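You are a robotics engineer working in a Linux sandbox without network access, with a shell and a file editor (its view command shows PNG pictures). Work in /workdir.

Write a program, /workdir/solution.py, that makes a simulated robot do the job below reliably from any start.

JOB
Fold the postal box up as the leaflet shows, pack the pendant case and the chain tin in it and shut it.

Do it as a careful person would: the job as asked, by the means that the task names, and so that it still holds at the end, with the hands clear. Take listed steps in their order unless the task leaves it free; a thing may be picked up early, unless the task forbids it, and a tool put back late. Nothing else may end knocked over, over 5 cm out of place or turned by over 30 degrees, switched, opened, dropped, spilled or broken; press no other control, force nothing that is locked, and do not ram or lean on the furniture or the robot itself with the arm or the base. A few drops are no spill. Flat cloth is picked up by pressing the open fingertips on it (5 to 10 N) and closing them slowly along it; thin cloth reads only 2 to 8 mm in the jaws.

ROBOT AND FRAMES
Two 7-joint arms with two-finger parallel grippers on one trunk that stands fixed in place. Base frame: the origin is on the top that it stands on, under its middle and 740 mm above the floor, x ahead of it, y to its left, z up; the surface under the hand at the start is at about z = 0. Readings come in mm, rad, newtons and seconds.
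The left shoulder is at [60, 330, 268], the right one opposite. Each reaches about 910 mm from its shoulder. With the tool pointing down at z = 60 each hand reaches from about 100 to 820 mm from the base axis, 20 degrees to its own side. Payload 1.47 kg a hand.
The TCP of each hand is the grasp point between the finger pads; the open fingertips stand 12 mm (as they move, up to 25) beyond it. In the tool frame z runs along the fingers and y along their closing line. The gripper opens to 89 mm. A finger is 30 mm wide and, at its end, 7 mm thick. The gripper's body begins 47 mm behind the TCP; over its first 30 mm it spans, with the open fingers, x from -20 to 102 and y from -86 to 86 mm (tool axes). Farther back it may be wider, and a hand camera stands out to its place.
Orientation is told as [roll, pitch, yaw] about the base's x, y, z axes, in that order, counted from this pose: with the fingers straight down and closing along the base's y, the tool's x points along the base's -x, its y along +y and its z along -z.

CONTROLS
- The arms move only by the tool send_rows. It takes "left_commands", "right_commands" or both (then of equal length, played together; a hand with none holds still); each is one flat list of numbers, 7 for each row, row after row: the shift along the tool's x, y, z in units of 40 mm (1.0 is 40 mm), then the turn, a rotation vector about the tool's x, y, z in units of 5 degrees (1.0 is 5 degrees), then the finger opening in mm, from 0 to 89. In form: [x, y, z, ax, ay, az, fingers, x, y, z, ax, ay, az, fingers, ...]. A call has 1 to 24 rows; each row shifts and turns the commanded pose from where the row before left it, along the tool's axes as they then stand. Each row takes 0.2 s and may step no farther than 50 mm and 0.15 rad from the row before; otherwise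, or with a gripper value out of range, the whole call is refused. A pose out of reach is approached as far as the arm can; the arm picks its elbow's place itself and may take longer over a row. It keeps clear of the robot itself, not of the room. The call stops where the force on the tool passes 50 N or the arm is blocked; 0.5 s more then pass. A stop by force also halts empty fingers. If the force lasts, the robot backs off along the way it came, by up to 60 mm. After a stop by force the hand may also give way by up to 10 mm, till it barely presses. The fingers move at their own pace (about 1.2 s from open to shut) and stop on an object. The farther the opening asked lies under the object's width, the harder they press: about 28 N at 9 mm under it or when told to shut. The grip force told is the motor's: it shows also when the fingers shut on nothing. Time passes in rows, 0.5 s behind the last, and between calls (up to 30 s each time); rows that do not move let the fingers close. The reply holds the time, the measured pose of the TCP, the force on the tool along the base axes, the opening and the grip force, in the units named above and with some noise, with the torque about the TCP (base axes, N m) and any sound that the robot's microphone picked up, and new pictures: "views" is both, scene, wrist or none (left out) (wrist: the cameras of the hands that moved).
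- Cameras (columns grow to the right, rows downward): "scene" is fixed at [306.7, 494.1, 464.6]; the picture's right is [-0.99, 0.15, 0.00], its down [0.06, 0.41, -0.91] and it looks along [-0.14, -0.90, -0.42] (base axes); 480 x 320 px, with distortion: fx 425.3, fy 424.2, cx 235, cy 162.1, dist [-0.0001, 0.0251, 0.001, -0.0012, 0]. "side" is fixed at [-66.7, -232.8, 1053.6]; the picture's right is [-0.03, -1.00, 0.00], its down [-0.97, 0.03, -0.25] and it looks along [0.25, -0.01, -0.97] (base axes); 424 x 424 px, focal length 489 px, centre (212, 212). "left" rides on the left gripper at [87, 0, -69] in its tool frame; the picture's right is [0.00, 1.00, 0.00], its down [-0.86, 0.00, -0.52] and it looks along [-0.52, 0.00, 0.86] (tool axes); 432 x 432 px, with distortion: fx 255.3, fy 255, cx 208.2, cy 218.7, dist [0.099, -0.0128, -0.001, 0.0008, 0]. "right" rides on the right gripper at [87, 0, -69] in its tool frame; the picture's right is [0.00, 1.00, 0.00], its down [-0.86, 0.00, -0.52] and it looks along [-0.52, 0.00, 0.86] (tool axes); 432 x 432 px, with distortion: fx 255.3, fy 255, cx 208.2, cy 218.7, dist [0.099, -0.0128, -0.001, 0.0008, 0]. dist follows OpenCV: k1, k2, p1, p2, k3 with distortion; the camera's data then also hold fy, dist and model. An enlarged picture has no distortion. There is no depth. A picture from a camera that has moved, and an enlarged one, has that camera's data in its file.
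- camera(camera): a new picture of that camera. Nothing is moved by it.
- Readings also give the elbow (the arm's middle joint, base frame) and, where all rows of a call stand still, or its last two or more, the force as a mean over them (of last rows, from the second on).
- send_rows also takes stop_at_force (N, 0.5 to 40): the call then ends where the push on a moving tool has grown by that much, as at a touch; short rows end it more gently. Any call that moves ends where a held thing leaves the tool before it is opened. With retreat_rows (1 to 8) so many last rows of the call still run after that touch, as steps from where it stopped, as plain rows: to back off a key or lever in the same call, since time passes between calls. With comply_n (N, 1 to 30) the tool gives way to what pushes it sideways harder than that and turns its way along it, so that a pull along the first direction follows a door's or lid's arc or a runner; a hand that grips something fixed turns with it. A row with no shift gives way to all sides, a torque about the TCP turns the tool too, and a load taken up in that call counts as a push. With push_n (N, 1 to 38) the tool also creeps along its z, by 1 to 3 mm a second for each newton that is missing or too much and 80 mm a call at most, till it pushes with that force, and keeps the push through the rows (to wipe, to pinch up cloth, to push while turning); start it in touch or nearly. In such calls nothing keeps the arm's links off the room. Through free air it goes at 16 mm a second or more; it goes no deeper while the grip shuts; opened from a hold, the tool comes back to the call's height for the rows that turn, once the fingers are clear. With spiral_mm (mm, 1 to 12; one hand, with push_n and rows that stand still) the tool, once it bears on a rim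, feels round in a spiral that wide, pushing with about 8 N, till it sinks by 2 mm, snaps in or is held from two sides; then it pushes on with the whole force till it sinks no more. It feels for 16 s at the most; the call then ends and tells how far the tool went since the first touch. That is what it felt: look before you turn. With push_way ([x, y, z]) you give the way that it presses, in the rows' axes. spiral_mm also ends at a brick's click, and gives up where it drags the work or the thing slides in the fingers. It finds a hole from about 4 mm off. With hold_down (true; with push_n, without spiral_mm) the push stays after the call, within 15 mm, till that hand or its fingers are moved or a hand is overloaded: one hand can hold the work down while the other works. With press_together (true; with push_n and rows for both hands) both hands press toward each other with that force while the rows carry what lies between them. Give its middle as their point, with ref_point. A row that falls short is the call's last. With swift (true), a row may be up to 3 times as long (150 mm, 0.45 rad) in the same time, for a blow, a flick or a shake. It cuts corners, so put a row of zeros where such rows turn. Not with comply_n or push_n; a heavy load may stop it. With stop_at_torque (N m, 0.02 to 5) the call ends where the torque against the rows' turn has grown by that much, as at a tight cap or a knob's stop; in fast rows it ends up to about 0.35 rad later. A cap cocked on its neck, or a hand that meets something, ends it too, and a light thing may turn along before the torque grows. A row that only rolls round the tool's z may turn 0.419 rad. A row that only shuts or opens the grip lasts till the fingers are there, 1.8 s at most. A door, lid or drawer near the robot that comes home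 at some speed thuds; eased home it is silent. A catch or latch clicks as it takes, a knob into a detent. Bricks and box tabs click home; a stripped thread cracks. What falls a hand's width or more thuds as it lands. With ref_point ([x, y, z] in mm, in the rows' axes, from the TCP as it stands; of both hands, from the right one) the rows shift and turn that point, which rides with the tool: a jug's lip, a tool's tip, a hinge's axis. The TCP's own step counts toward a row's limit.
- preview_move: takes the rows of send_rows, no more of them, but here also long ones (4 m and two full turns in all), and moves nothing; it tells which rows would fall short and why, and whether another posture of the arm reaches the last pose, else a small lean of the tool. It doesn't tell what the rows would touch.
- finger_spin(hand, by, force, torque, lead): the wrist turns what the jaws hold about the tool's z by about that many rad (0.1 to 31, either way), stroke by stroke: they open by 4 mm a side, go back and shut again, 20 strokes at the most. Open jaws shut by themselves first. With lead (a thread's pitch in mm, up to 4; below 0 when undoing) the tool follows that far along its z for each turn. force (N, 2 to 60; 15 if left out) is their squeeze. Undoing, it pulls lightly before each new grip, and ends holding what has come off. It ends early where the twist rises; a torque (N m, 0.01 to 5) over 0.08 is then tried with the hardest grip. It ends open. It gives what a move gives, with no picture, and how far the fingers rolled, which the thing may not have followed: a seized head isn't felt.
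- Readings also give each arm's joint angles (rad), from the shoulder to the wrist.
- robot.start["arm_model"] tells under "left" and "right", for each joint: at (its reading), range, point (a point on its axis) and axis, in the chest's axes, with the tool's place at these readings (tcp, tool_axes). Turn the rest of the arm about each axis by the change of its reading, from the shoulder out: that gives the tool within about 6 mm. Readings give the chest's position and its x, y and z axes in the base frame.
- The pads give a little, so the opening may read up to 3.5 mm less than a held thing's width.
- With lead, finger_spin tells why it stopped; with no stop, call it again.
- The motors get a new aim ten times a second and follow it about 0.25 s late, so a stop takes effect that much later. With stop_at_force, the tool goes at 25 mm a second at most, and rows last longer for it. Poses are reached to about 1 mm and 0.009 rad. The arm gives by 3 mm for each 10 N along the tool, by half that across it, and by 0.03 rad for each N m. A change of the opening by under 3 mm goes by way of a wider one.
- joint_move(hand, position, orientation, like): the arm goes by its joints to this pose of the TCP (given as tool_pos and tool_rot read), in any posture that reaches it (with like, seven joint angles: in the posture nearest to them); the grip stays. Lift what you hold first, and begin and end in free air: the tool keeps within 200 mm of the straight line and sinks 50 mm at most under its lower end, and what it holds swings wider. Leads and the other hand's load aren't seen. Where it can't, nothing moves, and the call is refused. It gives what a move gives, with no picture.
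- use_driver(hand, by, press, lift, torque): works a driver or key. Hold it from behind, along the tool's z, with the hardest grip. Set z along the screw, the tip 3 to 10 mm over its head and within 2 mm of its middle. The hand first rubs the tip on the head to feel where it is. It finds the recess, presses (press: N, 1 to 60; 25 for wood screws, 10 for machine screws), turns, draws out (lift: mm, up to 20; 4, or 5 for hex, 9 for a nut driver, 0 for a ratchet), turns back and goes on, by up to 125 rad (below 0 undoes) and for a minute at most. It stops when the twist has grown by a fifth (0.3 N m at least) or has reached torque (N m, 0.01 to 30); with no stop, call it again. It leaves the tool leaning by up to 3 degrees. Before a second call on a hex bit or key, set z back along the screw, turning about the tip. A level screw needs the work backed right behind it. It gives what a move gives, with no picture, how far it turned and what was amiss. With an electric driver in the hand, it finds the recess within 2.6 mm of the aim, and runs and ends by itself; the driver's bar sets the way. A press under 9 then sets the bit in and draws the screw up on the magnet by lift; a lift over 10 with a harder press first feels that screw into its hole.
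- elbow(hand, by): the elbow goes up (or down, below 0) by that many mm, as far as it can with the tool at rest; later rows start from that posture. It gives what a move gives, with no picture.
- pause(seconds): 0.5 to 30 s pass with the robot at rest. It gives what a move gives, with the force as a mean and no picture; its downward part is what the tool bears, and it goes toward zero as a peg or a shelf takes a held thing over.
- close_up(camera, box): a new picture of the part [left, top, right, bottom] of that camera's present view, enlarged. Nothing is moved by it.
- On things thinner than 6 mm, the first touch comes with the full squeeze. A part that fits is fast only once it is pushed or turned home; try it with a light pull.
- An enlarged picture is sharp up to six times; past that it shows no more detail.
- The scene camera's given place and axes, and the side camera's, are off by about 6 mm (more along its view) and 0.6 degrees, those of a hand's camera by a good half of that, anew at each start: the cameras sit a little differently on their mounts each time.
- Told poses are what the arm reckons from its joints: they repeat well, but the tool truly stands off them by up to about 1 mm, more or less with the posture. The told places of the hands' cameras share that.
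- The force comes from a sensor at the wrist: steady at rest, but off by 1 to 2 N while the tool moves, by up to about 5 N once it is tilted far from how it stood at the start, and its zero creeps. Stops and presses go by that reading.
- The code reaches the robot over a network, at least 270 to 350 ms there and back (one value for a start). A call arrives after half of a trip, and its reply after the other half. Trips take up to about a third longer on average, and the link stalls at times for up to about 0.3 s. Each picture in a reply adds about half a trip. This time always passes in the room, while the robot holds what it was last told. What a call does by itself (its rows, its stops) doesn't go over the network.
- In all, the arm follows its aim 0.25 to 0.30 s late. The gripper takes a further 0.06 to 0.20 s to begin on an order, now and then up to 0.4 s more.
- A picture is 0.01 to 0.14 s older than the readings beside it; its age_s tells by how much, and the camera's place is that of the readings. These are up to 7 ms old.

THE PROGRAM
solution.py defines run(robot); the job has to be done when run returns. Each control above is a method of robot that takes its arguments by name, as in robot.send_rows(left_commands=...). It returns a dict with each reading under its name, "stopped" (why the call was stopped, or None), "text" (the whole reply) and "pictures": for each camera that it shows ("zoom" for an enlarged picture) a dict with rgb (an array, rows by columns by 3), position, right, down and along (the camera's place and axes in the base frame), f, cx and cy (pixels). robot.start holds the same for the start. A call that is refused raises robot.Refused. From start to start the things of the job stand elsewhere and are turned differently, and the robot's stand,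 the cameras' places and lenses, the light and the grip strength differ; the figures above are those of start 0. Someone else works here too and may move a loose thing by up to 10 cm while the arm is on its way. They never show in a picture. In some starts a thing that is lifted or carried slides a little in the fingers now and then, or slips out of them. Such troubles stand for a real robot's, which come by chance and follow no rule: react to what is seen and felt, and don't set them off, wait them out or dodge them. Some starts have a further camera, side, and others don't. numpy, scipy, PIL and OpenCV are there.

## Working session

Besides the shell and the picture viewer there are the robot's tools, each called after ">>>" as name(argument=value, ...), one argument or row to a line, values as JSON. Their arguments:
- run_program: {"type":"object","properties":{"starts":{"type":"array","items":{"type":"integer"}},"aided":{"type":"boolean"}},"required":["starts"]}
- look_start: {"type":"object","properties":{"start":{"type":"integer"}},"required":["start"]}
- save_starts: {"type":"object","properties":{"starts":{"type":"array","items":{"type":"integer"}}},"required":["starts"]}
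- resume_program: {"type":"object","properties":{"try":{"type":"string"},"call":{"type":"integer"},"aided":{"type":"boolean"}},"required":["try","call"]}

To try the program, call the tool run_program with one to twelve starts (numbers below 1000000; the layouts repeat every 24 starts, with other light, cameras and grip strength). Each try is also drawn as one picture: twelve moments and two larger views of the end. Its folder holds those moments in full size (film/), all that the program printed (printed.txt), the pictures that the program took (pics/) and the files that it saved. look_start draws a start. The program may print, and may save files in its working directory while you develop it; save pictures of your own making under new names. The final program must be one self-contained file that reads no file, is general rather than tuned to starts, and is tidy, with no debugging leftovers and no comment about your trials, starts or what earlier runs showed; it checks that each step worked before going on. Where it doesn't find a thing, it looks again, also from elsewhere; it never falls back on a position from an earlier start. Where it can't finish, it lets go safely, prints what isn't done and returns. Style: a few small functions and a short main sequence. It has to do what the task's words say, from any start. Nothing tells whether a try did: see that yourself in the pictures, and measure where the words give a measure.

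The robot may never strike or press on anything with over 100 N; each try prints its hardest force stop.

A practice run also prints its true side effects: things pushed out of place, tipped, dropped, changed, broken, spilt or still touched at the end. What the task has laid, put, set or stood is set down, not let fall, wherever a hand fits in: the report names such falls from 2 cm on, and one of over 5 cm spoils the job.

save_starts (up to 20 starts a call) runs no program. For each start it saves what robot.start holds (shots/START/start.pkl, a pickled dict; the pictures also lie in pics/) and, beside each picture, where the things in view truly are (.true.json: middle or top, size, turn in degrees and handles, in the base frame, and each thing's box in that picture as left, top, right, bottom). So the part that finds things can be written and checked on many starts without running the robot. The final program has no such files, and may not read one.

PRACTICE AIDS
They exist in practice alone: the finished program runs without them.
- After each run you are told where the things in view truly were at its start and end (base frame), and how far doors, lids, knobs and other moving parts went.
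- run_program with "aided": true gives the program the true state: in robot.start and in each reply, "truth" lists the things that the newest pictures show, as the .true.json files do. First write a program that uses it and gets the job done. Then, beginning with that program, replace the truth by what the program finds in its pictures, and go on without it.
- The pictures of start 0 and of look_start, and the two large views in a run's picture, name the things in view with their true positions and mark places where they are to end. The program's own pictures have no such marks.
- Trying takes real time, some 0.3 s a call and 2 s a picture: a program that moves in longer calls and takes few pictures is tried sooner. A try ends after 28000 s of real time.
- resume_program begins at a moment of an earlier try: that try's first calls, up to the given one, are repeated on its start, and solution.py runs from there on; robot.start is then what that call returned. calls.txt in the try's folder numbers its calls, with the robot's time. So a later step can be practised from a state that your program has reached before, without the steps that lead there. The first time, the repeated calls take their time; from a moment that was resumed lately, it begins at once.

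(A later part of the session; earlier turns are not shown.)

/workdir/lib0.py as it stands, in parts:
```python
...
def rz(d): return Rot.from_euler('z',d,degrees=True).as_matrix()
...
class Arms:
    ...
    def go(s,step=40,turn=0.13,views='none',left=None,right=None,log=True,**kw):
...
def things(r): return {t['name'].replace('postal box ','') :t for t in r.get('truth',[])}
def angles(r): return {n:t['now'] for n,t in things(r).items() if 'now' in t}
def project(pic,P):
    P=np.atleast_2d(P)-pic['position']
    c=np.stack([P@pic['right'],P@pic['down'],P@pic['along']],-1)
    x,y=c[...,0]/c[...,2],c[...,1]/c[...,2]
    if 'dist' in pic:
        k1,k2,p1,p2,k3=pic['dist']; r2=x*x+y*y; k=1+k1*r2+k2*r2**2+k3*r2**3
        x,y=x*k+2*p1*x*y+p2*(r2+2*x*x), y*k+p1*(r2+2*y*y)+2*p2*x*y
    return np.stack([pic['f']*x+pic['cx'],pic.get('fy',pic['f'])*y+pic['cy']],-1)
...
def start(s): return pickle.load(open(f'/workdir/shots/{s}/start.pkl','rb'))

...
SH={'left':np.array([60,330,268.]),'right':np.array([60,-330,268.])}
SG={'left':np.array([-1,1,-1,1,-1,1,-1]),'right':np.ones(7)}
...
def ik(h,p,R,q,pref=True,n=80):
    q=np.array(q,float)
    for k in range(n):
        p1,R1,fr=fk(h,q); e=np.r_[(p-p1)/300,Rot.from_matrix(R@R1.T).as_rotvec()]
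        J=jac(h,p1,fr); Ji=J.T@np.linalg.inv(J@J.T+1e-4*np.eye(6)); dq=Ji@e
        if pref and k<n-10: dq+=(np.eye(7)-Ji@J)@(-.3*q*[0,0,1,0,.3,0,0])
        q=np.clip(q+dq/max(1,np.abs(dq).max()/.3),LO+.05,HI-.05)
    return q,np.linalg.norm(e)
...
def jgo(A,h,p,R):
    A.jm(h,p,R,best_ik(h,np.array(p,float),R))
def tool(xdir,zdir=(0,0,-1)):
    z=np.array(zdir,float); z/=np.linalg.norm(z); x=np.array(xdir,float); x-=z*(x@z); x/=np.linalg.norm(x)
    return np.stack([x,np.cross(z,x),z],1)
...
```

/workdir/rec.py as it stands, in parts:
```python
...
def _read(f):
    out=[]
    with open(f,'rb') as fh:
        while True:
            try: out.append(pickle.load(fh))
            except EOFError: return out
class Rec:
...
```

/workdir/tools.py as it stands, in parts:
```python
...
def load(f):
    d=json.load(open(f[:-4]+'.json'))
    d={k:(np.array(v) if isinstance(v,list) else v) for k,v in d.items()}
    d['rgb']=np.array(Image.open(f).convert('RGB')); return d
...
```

```bash
cd /workdir
cat >> lib0.py <<'EOF'
def TL(g): return float(np.interp(g,[0,10,20,30,45,60,70,80,89],[24.6,25,25.4,25,23.8,21,18.8,15.8,12.4]))
def best_ik(h,p,R):
    out=[]
    az=np.arctan2(*(p-SH[h])[1::-1])*SG[h][0]
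    for j3 in (0,.8,-.8):
      for j7 in (-2,0,2):
        q,e=ik(h,np.array(p,float),R,[az,0,j3,2,0,1.2,j7])
        if e<2e-3: out.append((abs(q[2])+.3*abs(q[4])+3*max(0,abs(q[6])-2.6)+3*(q[5]<0),q))
    return min(out,key=lambda t:t[0])[1] if out else None
EOF
cat > solution.py <<'EOF'
import sys,os
sys.path.insert(0,'/workdir')
from lib0 import *
from rec import Rec
def run(robot):
    robot=Rec(robot)
    A=Arms(robot)
    c=np.array([231.5,139,0.]); B=rz(-20.1)
    def st(tag,cam='right'):
        r=robot.camera(camera=cam); b=things(r)['postal box']
        print(tag,b['centre'],b['yaw'],b['tilt'],{k:v for k,v in angles(r).items() if abs(v)>.6},B.T@A.r['right_force'],A.r['right_opening'],A.r['right_grasp_force'])
        return b
    A.go(left=[([330,420,250],None,0)],right=[([350,-50,200],None,89)],log=False)
    R=B@tool([0,1,0])
    jgo(A,'right',c+[0,0,100],R)
    A.go(right=[(c+[0,0,25],)],log=False)
    A.go(right=[(c+[0,0,15.4-2],)],step=3)
    st('pressed')
    A.go(right=[(c+[25,-15,15.4-2],)],step=8)
    st('dragged')
    A.go(right=[(c+[50,-30,15.4-2],rz(15)@R)],step=8)
    A.go(right=[(c+[50,-30,100],)],log=False)
    b=st('turned'); c=np.array([*b['centre'][:2],0]); B=rz(b['yaw'])
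    def pinch(uA,z,g,tilt,s=1,v=0):
        t=np.radians(tilt); R=B@tool([0,1,0],[s*np.sin(t),0,-np.cos(t)])
        out=B@[s*np.cos(t),0,np.sin(t)]
        low=(3.3 if tilt<25 else 4.2)*np.sin(t)
        return c+B@[s*uA,v,z+low]+out*g/2-TL(g)*R[:,2],R,g
    A.go(right=[pinch(80,25,64,-2.5)]+[(None,)]*4,log=False)
    A.go(right=[pinch(80,3-5,64,-2.5)],step=3); st('down')
    A.go(right=[pinch(80,3-5,54,-2.5)]+[(None,)]*3,step=3); st('closed')
    for t in (5,10,20,30):
        A.go(right=[pinch(80,3-5,54,t)],step=3,turn=.04,log=False); st(t)
    A.go(right=[pinch(80,3-5,g,30) for g in (48,42,36,30,24,20)],step=4); st('in')
    A.go(right=[pinch(80,3-5,g,30) for g in (30,40,50,60)]+[pinch(80,70,60,30)],step=10); st('free')
EOF
```

```text
(no output)
```

>>> run_program(
  starts=[11],
  aided=true,
)

```text
start 11: the program ran to its end; ended at 39 s after 27 calls; force stops 0; side effects: none; picture: runs/013_start11/film.png
truly, at the start (base frame, mm): postal box middle [231.0, 139.0, 2.0], turned -20.0 degrees; pendant case middle [220.0, -180.0, 19.0], turned -89.0 degrees; postal box inside top [232.0, 141.0, 3.0], turned -20.0 degrees; chain tin middle [126.0, -181.0, 18.0], turned -89.0 degrees; postal box right lid wing middle [393.0, 285.0, 2.0], turned to 0.0 degrees (shut 90.0, open 0.0); postal box right back ear middle [370.0, 192.0, 2.0], turned to 0.0 degrees (shut 90.0, open 0.0); postal box leaflet middle [571.0, 47.0, 133.0], turned -95.0 degrees; postal box lid middle [296.0, 317.0, 2.0], turned to 0.0 degrees (shut 90.0, open 0.0); postal box back wall middle [265.0, 231.0, 2.0], turned to -0.0 degrees (shut 90.0, open 0.0); postal box right side middle [337.0, 101.0, 2.0], turned to -0.0 degrees (shut 90.0, open 0.0);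 postal box lid flap middle [326.0, 399.0, 2.0], turned to 0.0 degrees (shut 90.0, open 0.0); postal box right front ear middle [303.0, 9.0, 2.0], turned to -0.0 degrees (shut 90.0, open 0.0); postal box left lid wing middle [202.0, 355.0, 2.0], turned to 0.0 degrees (shut 90.0, open 0.0); postal box left back ear middle [159.0, 269.0, 2.0], turned to 0.0 degrees (shut 90.0, open 0.0); order board middle [173.0, -181.0, 5.0], turned -89.0 degrees; postal box left side middle [126.0, 178.0, 2.0], turned to -0.0 degrees (shut 90.0, open 0.0)
truly, at the end (base frame, mm): postal box middle [258.0, 122.0, 2.0], turned -15.0 degrees; pendant case middle [220.0, -180.0, 19.0], turned -89.0 degrees; postal box inside top [259.0, 124.0, 3.0], turned -15.0 degrees; chain tin middle [126.0, -181.0, 18.0], turned -89.0 degrees; postal box right side middle [366.0, 93.0, 2.0], turned to 0.2 degrees (shut 90.0, open 0.0); postal box right front ear middle [340.0, -1.0, 2.0], turned to 0.0 degrees (shut 90.0, open 0.0); postal box right back ear middle [392.0, 186.0, 2.0], turned to 0.1 degrees (shut 90.0, open 0.0); postal box front wall middle [232.0, 28.0, 2.0], turned to 0.0 degrees (shut 90.0, open 0.0); postal box back wall middle [284.0, 216.0, 2.0], turned to 0.0 degrees (shut 90.0, open 0.0); postal box wall top middle [225.0, 1.0, 2.0], turned to 0.0 degrees (shut 90.0, open 0.0); postal box inner wall middle [217.0, -27.0, 2.0], turned to 0.0 degrees (shut 90.0, open 0.0); postal box right lid wing middle [406.0, 281.0, 2.0], turned to 0.0 degrees (shut 90.0, open 0.0); postal box leaflet middle [571.0, 47.0, 133.0], turned -95.0 degrees; postal box left side middle [150.0, 152.0, 2.0], turned to 0.1 degrees (shut 90.0, open 0.0); postal box lid middle [308.0, 305.0,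 2.0], turned to -0.0 degrees (shut 90.0, open 0.0); postal box left front ear middle [124.0, 58.0, 2.0], turned to 0.0 degrees (shut 90.0, open 0.0)
truly, parts that move: postal box right lid wing turns from 90 (shut) to 0 (open) degrees: 0 at the start, 0 to 0 on the way, 0 at the end; postal box right back ear turns from 90 (shut) to 0 (open) degrees: 0 at the start, 0 to 0.1 on the way, 0.1 at the end; postal box lid turns from 90 (shut) to 0 (open) degrees: 0 at the start, 0 to 0 on the way, -0 at the end; postal box back wall turns from 90 (shut) to 0 (open) degrees: -0 at the start, -0 to -0 on the way, 0 at the end; postal box right side turns from 90 (shut) to 0 (open) degrees: -0 at the start, -0 to 7.5 on the way, 0.2 at the end; postal box lid flap turns from 90 (shut) to 0 (open) degrees: 0 at the start, 0 to 0 on the way, 0 at the end; postal box right front ear turns from 90 (shut) to 0 (open) degrees: -0 at the start, -0 to -0 on the way, 0 at the end; postal box left lid wing turns from 90 (shut) to 0 (open) degrees: 0 at the start, 0 to 0 on the way, 0 at the end
jm right [231.1 139.1  99.4] [ 68.7  15.4   1.4 120.2  -0.6  44.5   0.6] 
#4 t9 r p[232.1 139.2  15.3] e[0.6 0.2 1.9] a[ 0.  0. -0.] F[-0.7 -1.6  4.1] g88.8  
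pressed [231.0, 139.0, 2.0] -20.0 0 {} [-0.1 -1.7  4.1] 88.8 0.3
#6 t11 r p[255.9 125.2  15. ] e[-0.6  1.2  1.6] a[0.  0.1 0. ] F[-2.   1.   4.6] g89.1  
dragged [243.0, 134.0, 2.0] -19.0 0 {} [-2.2  0.3  4.6] 89.1 0.8
#8 t13 r p[282.3 108.6  14.9] e[ 0.8 -0.4  1.5] a[ 0.1  0.2 -0.2] F[-1.2  0.8  5.4] g89.1  
turned [256.0, 122.0, 2.0] -15.0 0 {} [-0.2 -0.1  0. ] 88.8 0.1
#12 t20 r p[365.7  92.9  21.4] e[0.7 0.1 4.8] a[ 0.1 -0.  -0.1] F[-2.4 -3.9  9.9] g65.1  
down [256.0, 122.0, 2.0] -15.0 0 {} [-1.3 -4.4  9.9] 65.1 3.8
#14 t23 r p[363.4  94.4  23.5] e[3.1 0.3 4.7] a[ 0.3 -0.2 -0.2] F[ 2.1 -2.3  8.3] g55.2  
closed [256.0, 122.0, 2.0] -15.0 0 {} [ 2.6 -1.7  8.3] 55.2 6.6
5 [255.0, 123.0, 2.0] -15.0 0 {'right side': 7.5} [ 1.9 -0.9  7.5] 54.3 4.2
10 [255.0, 123.0, 2.0] -15.0 0 {} [ 0.1 -0.2  0.9] 54.0 0.0
20 [258.0, 123.0, 2.0] -15.0 0 {} [-0.8  1.1  2.6] 55.2 1.2
30 [259.0, 122.0, 2.0] -15.0 0 {} [0.3 0.8 2.4] 54.3 0.1
#24 t35 r p[329.7 103.1  26.8] e[ 0.3  0.8 -0.3] a[ 0.2 -0.2  0.1] F[0.9 0.1 2.6] g20.1  
in [260.0, 122.0, 2.0] -15.0 0 {} [0.8 0.3 2.6] 20.1 0.0
#26 t38 r p[348.2  97.2 104. ] e[-0.  -0.1 -1.3] a[ 0.  -0.3  0.2] F[0.4 0.  0.5] g59.7  
free [258.0, 122.0, 2.0] -15.0 0 {} [0.4 0.1 0.5] 59.7 0.0
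```

```bash
cd /workdir; python3 tools.py '*right' 5 330; python3 -c "
from rec import _read
import numpy as np
for i,(n,k,r) in enumerate(_read('runs/013_start11/rec.pkl')):
    if n=='send_rows' and i>10: print(i+1,r['right_tool_pos'],np.degrees(r['right_tool_rot']).round(1),r['right_opening'],r['right_force'],r['right_wrist_torque'])
"
```

```text
12 [365.2, 92.9, 43.2] [  -2.5    0.2 -105. ] 63.9 [0.0, 0.3, 0.0] [-0.04, 0.0, 0.0]
13 [365.7, 92.9, 21.4] [-2.500e+00  1.000e-01 -1.051e+02] 65.1 [-2.4, -3.9, 9.9] [-0.16, 0.09, 0.0]
15 [363.4, 94.4, 23.5] [  -2.4    0.3 -105.2] 55.2 [2.1, -2.3, 8.3] [-0.09, 0.08, 0.04]
17 [359.9, 95.6, 27.4] [   4.6    0.4 -105.2] 54.3 [1.6, -1.4, 7.5] [-0.03, 0.24, -0.1]
19 [356.5, 96.7, 28.1] [   5.9    0.  -105.2] 54.0 [0.0, -0.2, 0.9] [-0.01, -0.01, 0.0]
21 [349.6, 99.0, 30.0] [  19.7    0.3 -104.6] 55.2 [-0.5, 1.3, 2.6] [0.0, 0.1, -0.04]
23 [345.9, 98.7, 32.7] [  29.9    0.2 -104.9] 54.3 [0.5, 0.7, 2.4] [0.01, 0.06, -0.03]
25 [329.7, 103.1, 26.8] [  30.2    0.2 -104.9] 20.1 [0.9, 0.1, 2.6] [-0.01, 0.05, -0.05]
27 [348.2, 97.2, 104.0] [ 3.030e+01  1.000e-01 -1.048e+02] 59.7 [0.4, 0.0, 0.5] [0.03, 0.08, -0.02]
```

View /workdir/v/s.png

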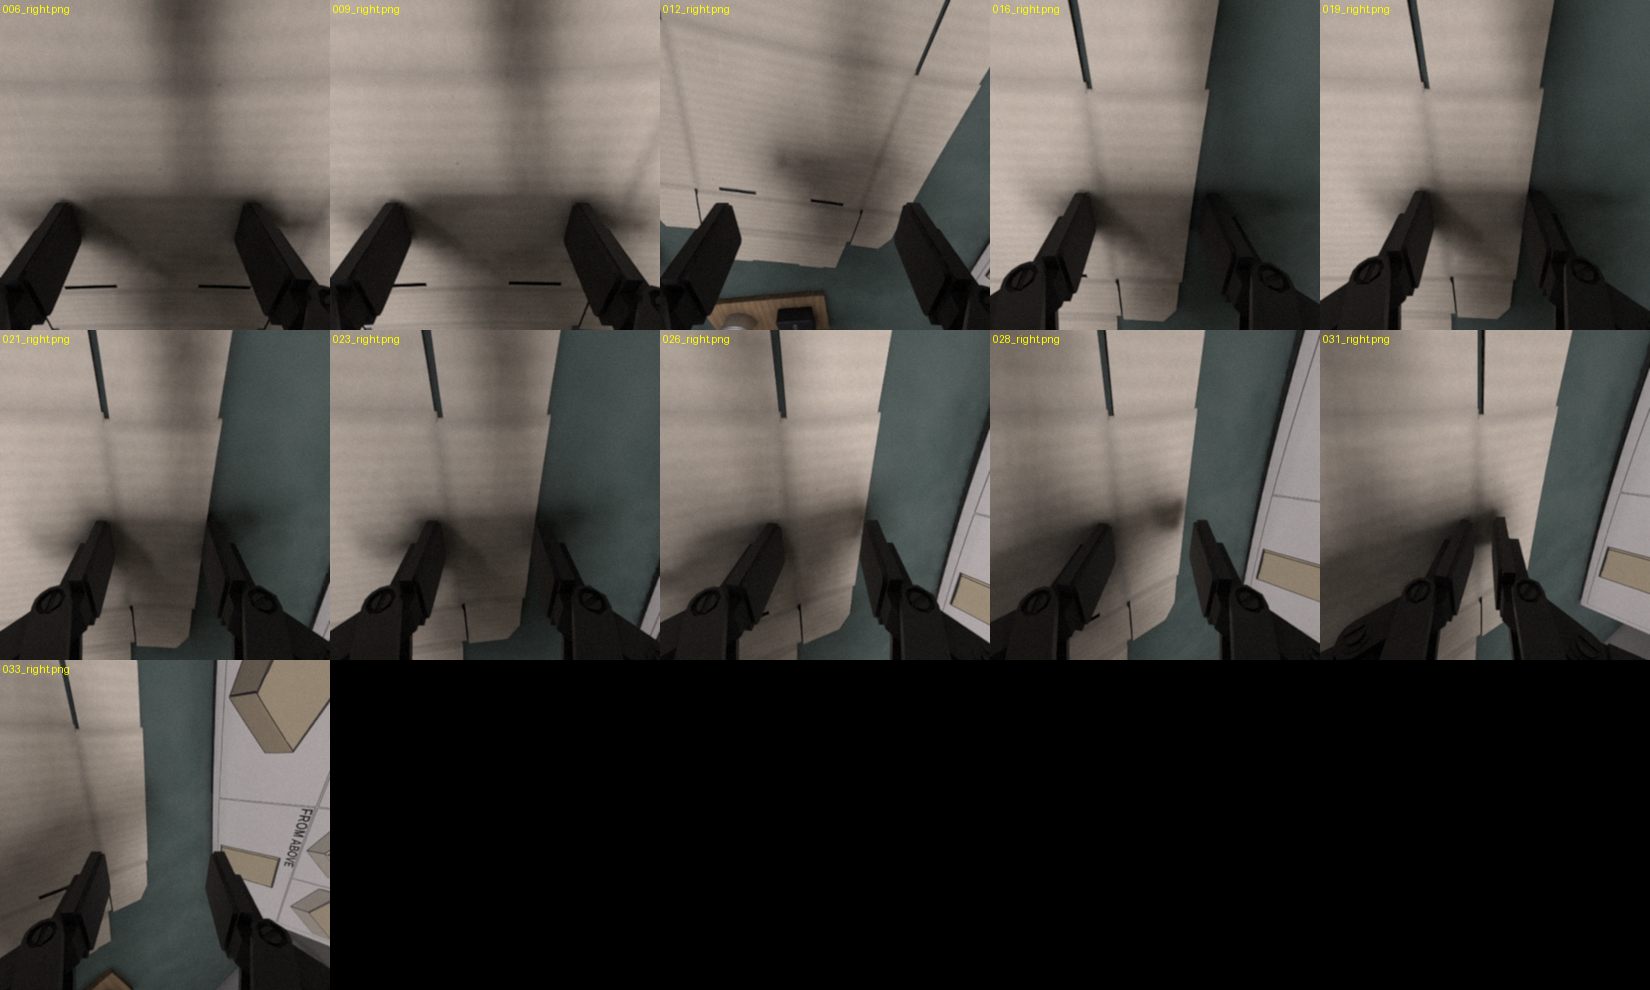

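```bash
cd /workdir; python3 -c "
from rec import _read
for i,(n,k,r) in enumerate(_read('runs/013_start11/rec.pkl')):
    if r.get('stopped'): print(i+1,r['stopped'])
"; cat > solution.py <<'EOF'
import sys,os
sys.path.insert(0,'/workdir')
from lib0 import *
from rec import Rec
def run(robot):
    robot=Rec(robot)
    A=Arms(robot)
    def st():
        r=robot.camera(camera='right'); t=things(r); b=t['postal box']
        return np.array([*b['centre'][:2],0]),b['yaw']
    c,yaw=st(); B=rz(yaw)
    A.go(left=[([300,520,280],None,0)],right=[([350,-50,250],None,89)],log=False)
    R=tool([.8,.6,0]); P=c+B@[0,40,0]
    jgo(A,'right',P+[0,0,100],R)
    for g,d in ((89,6),(89,12),(0,4),(0,8)):
        z=TL(g)+3
        A.go(right=[(P+[0,0,z+10],R,g)]+[(None,)]*5,log=False)
        A.go(right=[(P+[0,0,z-d],)],step=3,log=False)
        c0,y0=st()
        A.go(right=[(P+[40,0,z-d],)],step=5,log=False); F=A.r['right_force']
        c1,y1=st()
        A.go(right=[(P+[40,0,z-d],rz(20)@R)],turn=.04,log=False)
        c2,y2=st()
        A.go(right=[(P+[40,0,z-d],R)],turn=.04,log=False)
        A.go(right=[(P+[0,0,z-d],)],step=20,log=False)
        c3,y3=st()
        print(g,d,F,c1-c0,y1-y0,'turn',y2-y1,'back',c3-c1)
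        A.go(right=[(P+[0,0,z+30],)],log=False)
EOF
```

```text
19 stopped in row 3 (right hand): the held thing left the tool; the commanded pose is now the measured one
```

>>> run_program(
  starts=[11,14,8],
  aided=true,
)

```text
start 11: the program ran to its end; ended at 77 s after 47 calls; force stops 0; side effects: none; picture: runs/014_start11/film.png
truly, at the start (base frame, mm): postal box middle [231.0, 139.0, 2.0], turned -20.0 degrees; pendant case middle [220.0, -180.0, 19.0], turned -89.0 degrees; postal box inside top [232.0, 141.0, 3.0], turned -20.0 degrees; chain tin middle [126.0, -181.0, 18.0], turned -89.0 degrees; postal box right lid wing middle [393.0, 285.0, 2.0], turned to 0.0 degrees (shut 90.0, open 0.0); postal box right back ear middle [370.0, 192.0, 2.0], turned to 0.0 degrees (shut 90.0, open 0.0); postal box leaflet middle [571.0, 47.0, 133.0], turned -95.0 degrees; postal box lid middle [296.0, 317.0, 2.0], turned to 0.0 degrees (shut 90.0, open 0.0); postal box back wall middle [265.0, 231.0, 2.0], turned to -0.0 degrees (shut 90.0, open 0.0); postal box right side middle [337.0, 101.0, 2.0], turned to -0.0 degrees (shut 90.0, open 0.0); postal box lid flap middle [326.0, 399.0, 2.0], turned to 0.0 degrees (shut 90.0, open 0.0); postal box right front ear middle [303.0, 9.0, 2.0], turned to -0.0 degrees (shut 90.0, open 0.0); postal box left lid wing middle [202.0, 355.0, 2.0], turned to 0.0 degrees (shut 90.0, open 0.0); postal box left back ear middle [159.0, 269.0, 2.0], turned to 0.0 degrees (shut 90.0, open 0.0); order board middle [173.0, -181.0, 5.0], turned -89.0 degrees; postal box left side middle [126.0, 178.0, 2.0], turned to -0.0 degrees (shut 90.0, open 0.0)
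truly, at the end (base frame, mm): postal box middle [245.0, 153.0, 2.0], turned -21.0 degrees; pendant case middle [220.0, -180.0, 19.0], turned -89.0 degrees; postal box inside top [245.0, 154.0, 3.0], turned -21.0 degrees; chain tin middle [126.0, -181.0, 18.0], turned -89.0 degrees; postal box back wall middle [280.0, 243.0, 2.0], turned to -0.0 degrees (shut 90.0, open 0.0); postal box left side middle [140.0, 194.0, 2.0], turned to 0.6 degrees (shut 90.0, open 0.0); postal box front wall middle [209.0, 62.0, 2.0], turned to 0.0 degrees (shut 90.0, open 0.0); postal box right side middle [349.0, 112.0, 2.0], turned to 0.4 degrees (shut 90.0, open 0.0); postal box left back ear middle [176.0, 284.0, 2.0], turned to 0.3 degrees (shut 90.0, open 0.0); postal box right back ear middle [384.0, 202.0, 2.0], turned to 0.4 degrees (shut 90.0, open 0.0); postal box wall top middle [199.0, 35.0, 2.0], turned to 0.0 degrees (shut 90.0, open 0.0); postal box left front ear middle [105.0, 103.0, 2.0], turned to 0.3 degrees (shut 90.0, open 0.0); postal box lid middle [314.0, 329.0, 2.0], turned to -0.0 degrees (shut 90.0, open 0.0); postal box right front ear middle [313.0, 21.0, 2.0], turned to -0.0 degrees (shut 90.0, open 0.0); postal box inner wall middle [188.0, 9.0, 2.0], turned to 0.0 degrees (shut 90.0, open 0.0); postal box left lid wing middle [221.0, 369.0, 2.0], turned to 0.1 degrees (shut 90.0, open 0.0)
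truly, parts that move: postal box right lid wing turns from 90 (shut) to 0 (open) degrees: 0 at the start, 0 to 0.2 on the way, 0.2 at the end; postal box right back ear turns from 90 (shut) to 0 (open) degrees: 0 at the start, 0 to 0.4 on the way, 0.4 at the end; postal box lid turns from 90 (shut) to 0 (open) degrees: 0 at the start, -0.1 to 0 on the way, -0 at the end; postal box back wall turns from 90 (shut) to 0 (open) degrees: -0 at the start, -0 to 0.1 on the way, -0 at the end; postal box right side turns from 90 (shut) to 0 (open) degrees: -0 at the start, -0 to 0.5 on the way, 0.4 at the end; postal box lid flap turns from 90 (shut) to 0 (open) degrees: 0 at the start, 0 to 0 on the way, 0 at the end; postal box right front ear turns from 90 (shut) to 0 (open) degrees: -0 at the start, -0 to -0 on the way, -0 at the end; postal box left lid wing turns from 90 (shut) to 0 (open) degrees: 0 at the start, 0 to 0.1 on the way, 0.1 at the end
jm right [244.8 177.  100. ] [ 71.6  22.   -1.7 110.3   0.9  47.8  32.6] 
89 6 [-3.6, 0.3, 8.2] [31.  6.  0.] 0.0 turn 1.0 back [-27.  -6.   0.]
89 12 [-6.2, -1.0, 16.1] [34.  5.  0.] 0.0 turn 1.0 back [-31.  -2.   0.]
0 4 [-3.8, 0.8, 9.2] [33.  3.  0.] 0.0 turn 0.0 back [-29.   1.   0.]
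0 8 [-6.0, -1.4, 15.7] [32.  4.  0.] 0.0 turn 0.0 back [-27.   1.   0.]

start 14: the program ran to its end; ended at 78 s after 47 calls; force stops 1, the hardest at 50 N; side effects: none; picture: runs/014_start14/film.png
truly, at the start (base frame, mm): postal box middle [248.0, 96.0, 2.0], turned 56.0 degrees; pendant case middle [271.0, -249.0, 19.0], turned -110.0 degrees; postal box inside top [247.0, 97.0, 3.0], turned 56.0 degrees; chain tin middle [183.0, -217.0, 18.0], turned -110.0 degrees; postal box leaflet middle [570.0, 175.0, 133.0], turned -91.0 degrees; postal box inner wall middle [376.0, 9.0, 2.0], turned to -0.0 degrees (shut 90.0, open 0.0); postal box wall top middle [353.0, 25.0, 2.0], turned to -0.0 degrees (shut 90.0, open 0.0); postal box front wall middle [329.0, 41.0, 2.0], turned to -0.0 degrees (shut 90.0, open 0.0); postal box right front ear middle [392.0, 134.0, 2.0], turned to -0.0 degrees (shut 90.0, open 0.0); order board middle [227.0, -233.0, 5.0], turned -110.0 degrees; postal box left front ear middle [266.0, -51.0, 2.0], turned to -0.0 degrees (shut 90.0, open 0.0); postal box right side middle [312.0, 189.0, 2.0], turned to -0.0 degrees (shut 90.0, open 0.0); postal box left side middle [185.0, 4.0, 2.0], turned to -0.0 degrees (shut 90.0, open 0.0); postal box back wall middle [168.0, 151.0, 2.0], turned to -0.0 degrees (shut 90.0, open 0.0); postal box right back ear middle [231.0, 243.0, 2.0], turned to 0.0 degrees (shut 90.0, open 0.0)
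truly, at the end (base frame, mm): postal box middle [258.0, 108.0, 2.0], turned 57.0 degrees; pendant case middle [271.0, -249.0, 19.0], turned -110.0 degrees; postal box inside top [256.0, 109.0, 3.0], turned 57.0 degrees; chain tin middle [183.0, -217.0, 18.0], turned -110.0 degrees; postal box back wall middle [176.0, 162.0, 2.0], turned to 0.0 degrees (shut 90.0, open 0.0); postal box left side middle [196.0, 15.0, 2.0], turned to 0.5 degrees (shut 90.0, open 0.0); postal box left back ear middle [115.0, 68.0, 2.0], turned to 0.5 degrees (shut 90.0, open 0.0); postal box right side middle [319.0, 202.0, 2.0], turned to 0.4 degrees (shut 90.0, open 0.0); postal box right back ear middle [239.0, 255.0, 2.0], turned to 0.7 degrees (shut 90.0, open 0.0); postal box front wall middle [339.0, 55.0, 2.0], turned to 0.2 degrees (shut 90.0, open 0.0); postal box lid middle [100.0, 213.0, 2.0], turned to -0.0 degrees (shut 90.0, open 0.0); postal box wall top middle [363.0, 39.0, 2.0], turned to -0.0 degrees (shut 90.0, open 0.0); postal box left front ear middle [277.0, -39.0, 2.0], turned to 0.3 degrees (shut 90.0, open 0.0); postal box left lid wing middle [41.0, 130.0, 2.0], turned to 0.2 degrees (shut 90.0, open 0.0); postal box right front ear middle [401.0, 148.0, 2.0], turned to 0.3 degrees (shut 90.0, open 0.0); postal box right lid wing middle [153.0, 299.0, 2.0], turned to 0.2 degrees (shut 90.0, open 0.0)
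truly, parts that move: postal box inner wall turns from 90 (shut) to 0 (open) degrees: -0 at the start, -0 to -0 on the way, 0 at the end; postal box wall top turns from 90 (shut) to 0 (open) degrees: -0 at the start, -0 to 0.1 on the way, -0 at the end; postal box front wall turns from 90 (shut) to 0 (open) degrees: -0 at the start, -0 to 0.2 on the way, 0.2 at the end; postal box right front ear turns from 90 (shut) to 0 (open) degrees: -0 at the start, -0 to 0.3 on the way, 0.3 at the end; postal box left front ear turns from 90 (shut) to 0 (open) degrees: -0 at the start, -0 to 0.3 on the way, 0.3 at the end; postal box right side turns from 90 (shut) to 0 (open) degrees: -0 at the start, -0 to 0.4 on the way, 0.4 at the end; postal box left side turns from 90 (shut) to 0 (open) degrees: -0 at the start, -0 to 0.5 on the way, 0.5 at the end; postal box back wall turns from 90 (shut) to 0 (open) degrees: -0 at the start, -0 to 0.1 on the way, 0 at the end
jm right [215.2 118.6  99.7] [ 66.1  11.3   5.  125.8  -1.6  42.8  35.2] 
89 6 [-4.1, -0.9, 9.3] [30.  5.  0.] 0.0 turn 1.0 back [-26.  -5.   0.]
89 12 [-8.1, -0.5, 16.4] [30.  6.  0.] 1.0 turn 0.0 back [-28.  -4.   0.]
0 4 [-5.5, -0.4, 10.5] [31.  3.  0.] 0.0 turn 0.0 back [-25.   0.   0.]
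0 8 [0.1, -0.7, 0.9] [3. 3. 0.] 0.0 turn 3.0 back [-4.  3.  0.]

start 8: the program ran to its end; ended at 76 s after 47 calls; force stops 0; side effects: none; picture: runs/014_start8/film.png
truly, at the start (base frame, mm): postal box middle [193.0, 130.0, 2.0], turned -55.0 degrees; pendant case middle [284.0, -104.0, 19.0], turned -64.0 degrees; postal box inside top [194.0, 131.0, 3.0], turned -55.0 degrees; chain tin middle [200.0, -145.0, 18.0], turned -64.0 degrees; postal box leaflet middle [580.0, 154.0, 133.0], turned -85.0 degrees; postal box lid flap middle [420.0, 288.0, 2.0], turned to 0.0 degrees (shut 90.0, open 0.0); postal box right lid wing middle [408.0, 157.0, 2.0], turned to 0.0 degrees (shut 90.0, open 0.0); postal box lid middle [348.0, 238.0, 2.0], turned to 0.0 degrees (shut 90.0, open 0.0); order board middle [242.0, -124.0, 5.0], turned -64.0 degrees; postal box left lid wing middle [293.0, 323.0, 2.0], turned to 0.0 degrees (shut 90.0, open 0.0); postal box back wall middle [273.0, 186.0, 2.0], turned to -0.0 degrees (shut 90.0, open 0.0); postal box right back ear middle [336.0, 94.0, 2.0], turned to 0.0 degrees (shut 90.0, open 0.0); postal box right side middle [256.0, 38.0, 2.0], turned to -0.0 degrees (shut 90.0, open 0.0); postal box right front ear middle [176.0, -17.0, 2.0], turned to -0.0 degrees (shut 90.0, open 0.0); postal box left back ear middle [208.0, 278.0, 2.0], turned to 0.0 degrees (shut 90.0, open 0.0)
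truly, at the end (base frame, mm): postal box middle [197.0, 135.0, 2.0], turned -52.0 degrees; pendant case middle [284.0, -104.0, 19.0], turned -64.0 degrees; postal box inside top [198.0, 136.0, 3.0], turned -52.0 degrees; chain tin middle [200.0, -145.0, 18.0], turned -64.0 degrees; postal box back wall middle [273.0, 196.0, 2.0], turned to 0.0 degrees (shut 90.0, open 0.0); postal box right side middle [267.0, 48.0, 2.0], turned to 0.4 degrees (shut 90.0, open 0.0); postal box left side middle [127.0, 223.0, 2.0], turned to 0.4 degrees (shut 90.0, open 0.0); postal box right back ear middle [342.0, 108.0, 2.0], turned to 0.5 degrees (shut 90.0, open 0.0); postal box front wall middle [121.0, 75.0, 2.0], turned to 0.1 degrees (shut 90.0, open 0.0); postal box left back ear middle [203.0, 283.0, 2.0], turned to 0.3 degrees (shut 90.0, open 0.0); postal box lid middle [345.0, 253.0, 2.0], turned to -0.0 degrees (shut 90.0, open 0.0); postal box wall top middle [98.0, 57.0, 2.0], turned to -0.0 degrees (shut 90.0, open 0.0); postal box right front ear middle [190.0, -13.0, 2.0], turned to 0.3 degrees (shut 90.0, open 0.0); postal box left front ear middle [51.0, 163.0, 2.0], turned to 0.4 degrees (shut 90.0, open 0.0); postal box right lid wing middle [411.0, 176.0, 2.0], turned to 0.1 degrees (shut 90.0, open 0.0); postal box inner wall middle [76.0, 39.0, 2.0], turned to 0.0 degrees (shut 90.0, open 0.0)
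truly, parts that move: postal box lid flap turns from 90 (shut) to 0 (open) degrees: 0 at the start, 0 to 0 on the way, 0 at the end; postal box right lid wing turns from 90 (shut) to 0 (open) degrees: 0 at the start, 0 to 0.1 on the way, 0.1 at the end; postal box lid turns from 90 (shut) to 0 (open) degrees: 0 at the start, -0.1 to 0 on the way, -0 at the end; postal box left lid wing turns from 90 (shut) to 0 (open) degrees: 0 at the start, 0 to 0.1 on the way, 0.1 at the end; postal box back wall turns from 90 (shut) to 0 (open) degrees: -0 at the start, -0 to 0.1 on the way, 0 at the end; postal box right back ear turns from 90 (shut) to 0 (open) degrees: 0 at the start, 0 to 0.5 on the way, 0.5 at the end; postal box right side turns from 90 (shut) to 0 (open) degrees: -0 at the start, -0 to 0.4 on the way, 0.4 at the end; postal box right front ear turns from 90 (shut) to 0 (open) degrees: -0 at the start, -0 to 0.3 on the way, 0.3 at the end
jm right [225.8 152.8 100. ] [ 71.5  17.2  -0.5 117.4   0.4  45.6  33.9] 
89 6 [-4.0, -0.5, 8.9] [24.  5.  0.] 1.0 turn 2.0 back [-28.  -5.   0.]
89 12 [-8.2, -1.1, 17.5] [32.  6.  0.] 1.0 turn 3.0 back [-28. -11.   0.]
0 4 [-3.5, 0.2, 10.4] [34.  3.  0.] 1.0 turn 0.0 back [-30.   1.   0.]
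0 8 [-8.3, -1.1, 18.3] [33.  4.  0.] 0.0 turn 0.0 back [-28.   0.   0.]
```

```bash
cd /workdir; python3 -c "
from rec import _read
import numpy as np
for i,(n,k,r) in enumerate(_read('runs/014_start14/rec.pkl')):
    if n=='send_rows' and i>34: print(i+1,r['right_tool_pos'],np.round(r['right_joint angles'],2),r['right_force'],r.get('stopped'))
" | cut -c1-330
```

```text
37 [214.1, 116.2, 55.6] [ 1.14  0.29  0.1   2.22 -0.05  0.64  0.63] [0.0, 0.0, 0.0] None
38 [214.2, 116.1, 35.3] [ 1.14  0.34  0.1   2.23 -0.06  0.58  0.64] [0.0, 0.0, 0.0] None
39 [214.7, 117.6, 26.9] [ 1.14  0.36  0.1   2.23 -0.06  0.56  0.64] [-2.4, -7.1, 18.6] None
41 [218.3, 119.6, 27.2] [ 1.13  0.36  0.1   2.22 -0.06  0.56  0.63] [0.1, -0.7, 0.9] stopped in row 3 (right hand): the force on the tool passed its limit at 50 N (the readings are from after the stop); the commanded pose is now the measured one
43 [251.5, 122.3, 27.0] [ 1.01  0.4   0.16  2.16 -0.1   0.58  0.24] [-6.5, -0.8, 14.0] None
45 [255.5, 121.4, 26.9] [ 1.07  0.4   0.09  2.16 -0.06  0.57  0.55] [-0.9, -0.6, 12.8] None
46 [220.3, 121.3, 27.1] [ 1.13  0.37  0.1   2.22 -0.07  0.55  0.64] [4.8, -0.3, 12.6] None
48 [214.3, 118.7, 57.7] [ 1.12  0.29  0.12  2.22 -0.05  0.64  0.63] [0.2, 0.0, 0.2] None
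```

```bash
cd /workdir
cat > sph.py <<'EOF'
import numpy as np
# link, x,y,z, r  (right-arm zero posture, relative to the link's joint point)
BALLS=np.array([
 (0,0,0,-230,52),(0,0,0,-160,52),(0,0,0,-90,54),(0,0,25,-25,58),(0,0,65,0,52),
 (1,0,-40,0,52),(1,0,-70,30,48),(1,0,-45,90,48),(1,0,0,140,50),
 (2,0,0,-90,50),(2,30,-25,-35,50),(2,52,-50,0,48),(2,52,0,0,46),
 (3,0,45,0,46),(3,-40,55,50,44),(3,-72,25,105,44),(3,-77,0,160,42),
 (4,0,0,-130,42),(4,0,25,-70,38),(4,0,50,-10,42),
 (5,0,0,0,44),(5,-40,-10,0,46),(5,-76,0,0,42),(5,-76,0,50,42)],float)
EOF
cat > ov.py <<'EOF'
from tools import *; from lib0 import *; from sph import BALLS
outs=[]
for s,c in ((20,'side'),(10,'side'),(6,'scene'),(2,'side')):
    st=start(s); pic=st['pictures'][c]; S=2
    im=cv2.resize((255*(pic['rgb']/255.)**.8).astype(np.uint8),None,fx=S,fy=S,interpolation=cv2.INTER_CUBIC)
    for h in ('left','right'):
        _,_,fr=fk(h,st[h+'_joint angles'])
        for b in BALLS:
            o,R=fr[int(b[0])]; P=o+R@b[1:4]; d=(P-pic['position'])@pic['along']
            if d<50: continue
            q=project(pic,P)[0]*S
            cv2.circle(im,(int(q[0]),int(q[1])),int(b[4]*pic['f']/d*S),[(255,0,0),(0,200,0),(0,0,255)][int(b[0])%3],1)
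    o=np.zeros((640,848,3),np.uint8); o[:]=im[:640,:848]; outs.append(o)
Image.fromarray(np.vstack([np.hstack(outs[:2]),np.hstack(outs[2:])])).save('v/s.png')
EOF
python3 ov.py
```

```text
(no output)
```

View /workdir/v/s.png

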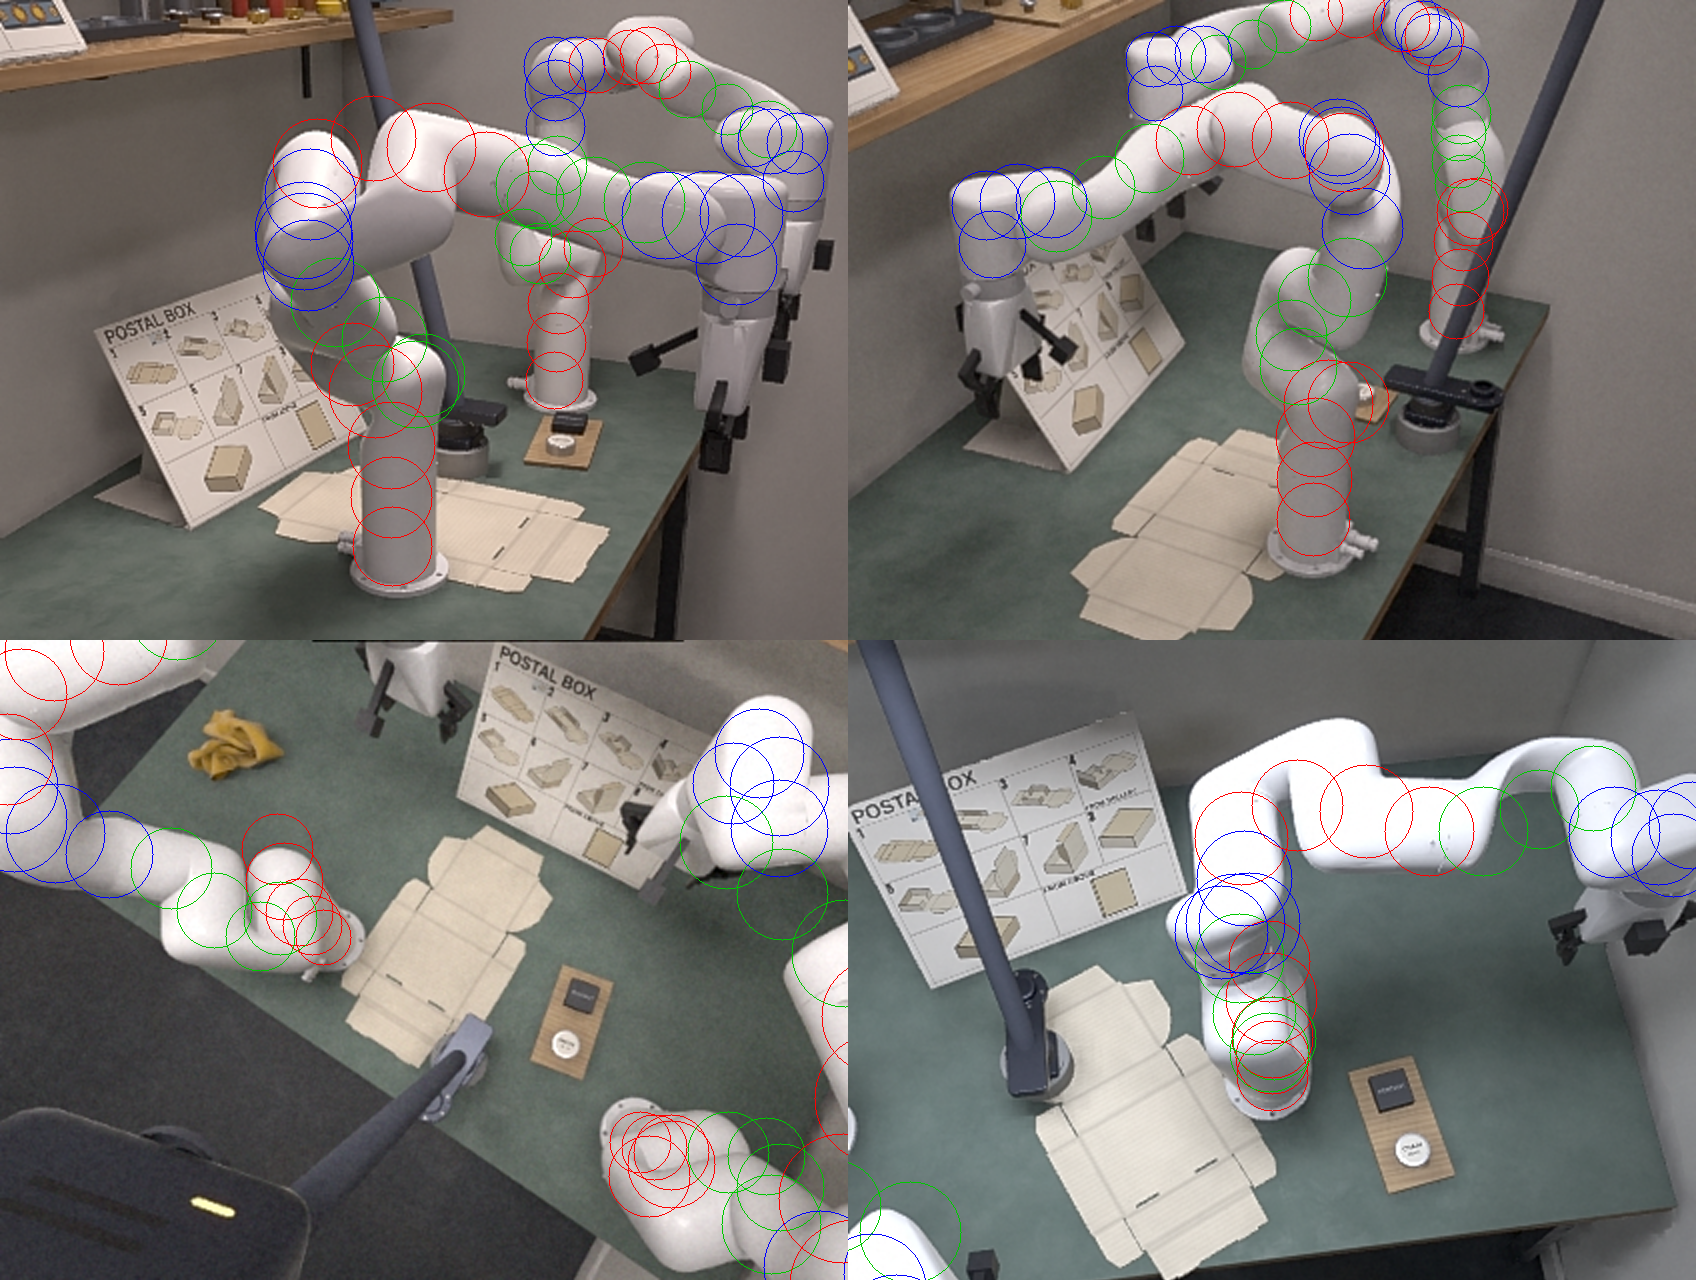

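```bash
cd /workdir; cat > carve.py <<'EOF'
from tools import *; from lib0 import *
G=6
rng={0:((-90,90),(-130,130),(-130,80)),1:((-90,90),(-150,150),(-80,200)),2:((-80,130),(-130,130),(-130,80)),3:((-140,80),(-150,150),(-80,220)),4:((-80,80),(-130,130),(-190,80)),5:((-140,80),(-110,110),(-80,110)),6:((-90,90),(-90,90),(-20,90))}
res={}
for L,r in rng.items():
    X=np.stack(np.meshgrid(*[np.arange(a,b,G) for a,b in r],indexing='ij'),-1); sh=X.shape[:3]; X=X.reshape(-1,3).astype(float)
    out=np.zeros(len(X)); n=np.zeros(len(X))
    for s in range(24):
        st=start(s)
        for c in ('scene','side'):
            pic=st['pictures'][c]; im=cv2.GaussianBlur(pic['rgb'],(3,3),0).astype(float)
            ref=np.percentile(im.reshape(-1,3),97,axis=0); im=im/ref
            bg=((im[...,1]-im[...,0])/(im[...,1]+.03)>.12)&(im[...,1]<.6)&(im[...,1]>im[...,2]*.97)|((im[...,0]-im[...,2])/(im[...,0]+.03)>.3)|(im.max(-1)<.2)&(c=='side')
            for h in ('left','right'):
                o,R=fk(h,st[h+'_joint angles'])[2][L]; P=X@R.T+o
                d=(P-pic['position']); z=d@pic['along']; q=np.round(project(pic,P)).astype(int)
                ok=(z>100)&(z>.7*np.linalg.norm(d,axis=1))&(q.min(1)>=0)&(q[:,0]<bg.shape[1])&(q[:,1]<bg.shape[0])
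                out[ok]+=bg[q[ok,1],q[ok,0]]; n[ok]+=1
    res[L]=((out/np.maximum(n,1)).reshape(sh),r)
pickle.dump(res,open('carve.pkl','wb'))
EOF
python3 carve.py; cat > carve2.py <<'EOF'
from tools import *; from lib0 import *; from sph import BALLS
res=pickle.load(open('carve.pkl','rb')); S=1.1
W=Image.new('RGB',(1680,760)); 
for L,(V,r) in res.items():
  if L==6: continue
  for k,ax in enumerate((0,1)):
    m=V.min(ax); o=1-ax
    im=Image.fromarray((255*np.clip(1-m.T[::-1]/.15,0,1)).astype(np.uint8)).resize((int(m.shape[0]*6*S*.85),int(m.shape[1]*6*S*.85)),0).convert('RGB'); d=ImageDraw.Draw(im); s=S*.85
    f=lambda a,z:((a-r[o][0]+3)*s,im.height-(z-r[2][0]+3)*s)
    for t in range(-200,250,50):
        d.line([f(t,-300),f(t,300)],fill=(0,120,255) if t else (255,0,0)); d.line([f(-300,t),f(300,t)],fill=(0,120,255) if t else (255,0,0))
    for b in BALLS[BALLS[:,0]==L]:
        x,y=f(b[1+o],b[3]); d.ellipse([x-b[4]*s,y-b[4]*s,x+b[4]*s,y+b[4]*s],outline=(0,255,0))
    d.text((2,2),f'L{L} '+'yx'[k],fill=(255,255,0)); W.paste(im,(L*280,k*300))
W.crop((0,0,1680,600)).save('v/s.png')
EOF
python3 carve2.py
```

```text
/workdir/carve.py:16: RuntimeWarning: invalid value encountered in cast
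  d=(P-pic['position']); z=d@pic['along']; q=np.round(project(pic,P)).astype(int)
```

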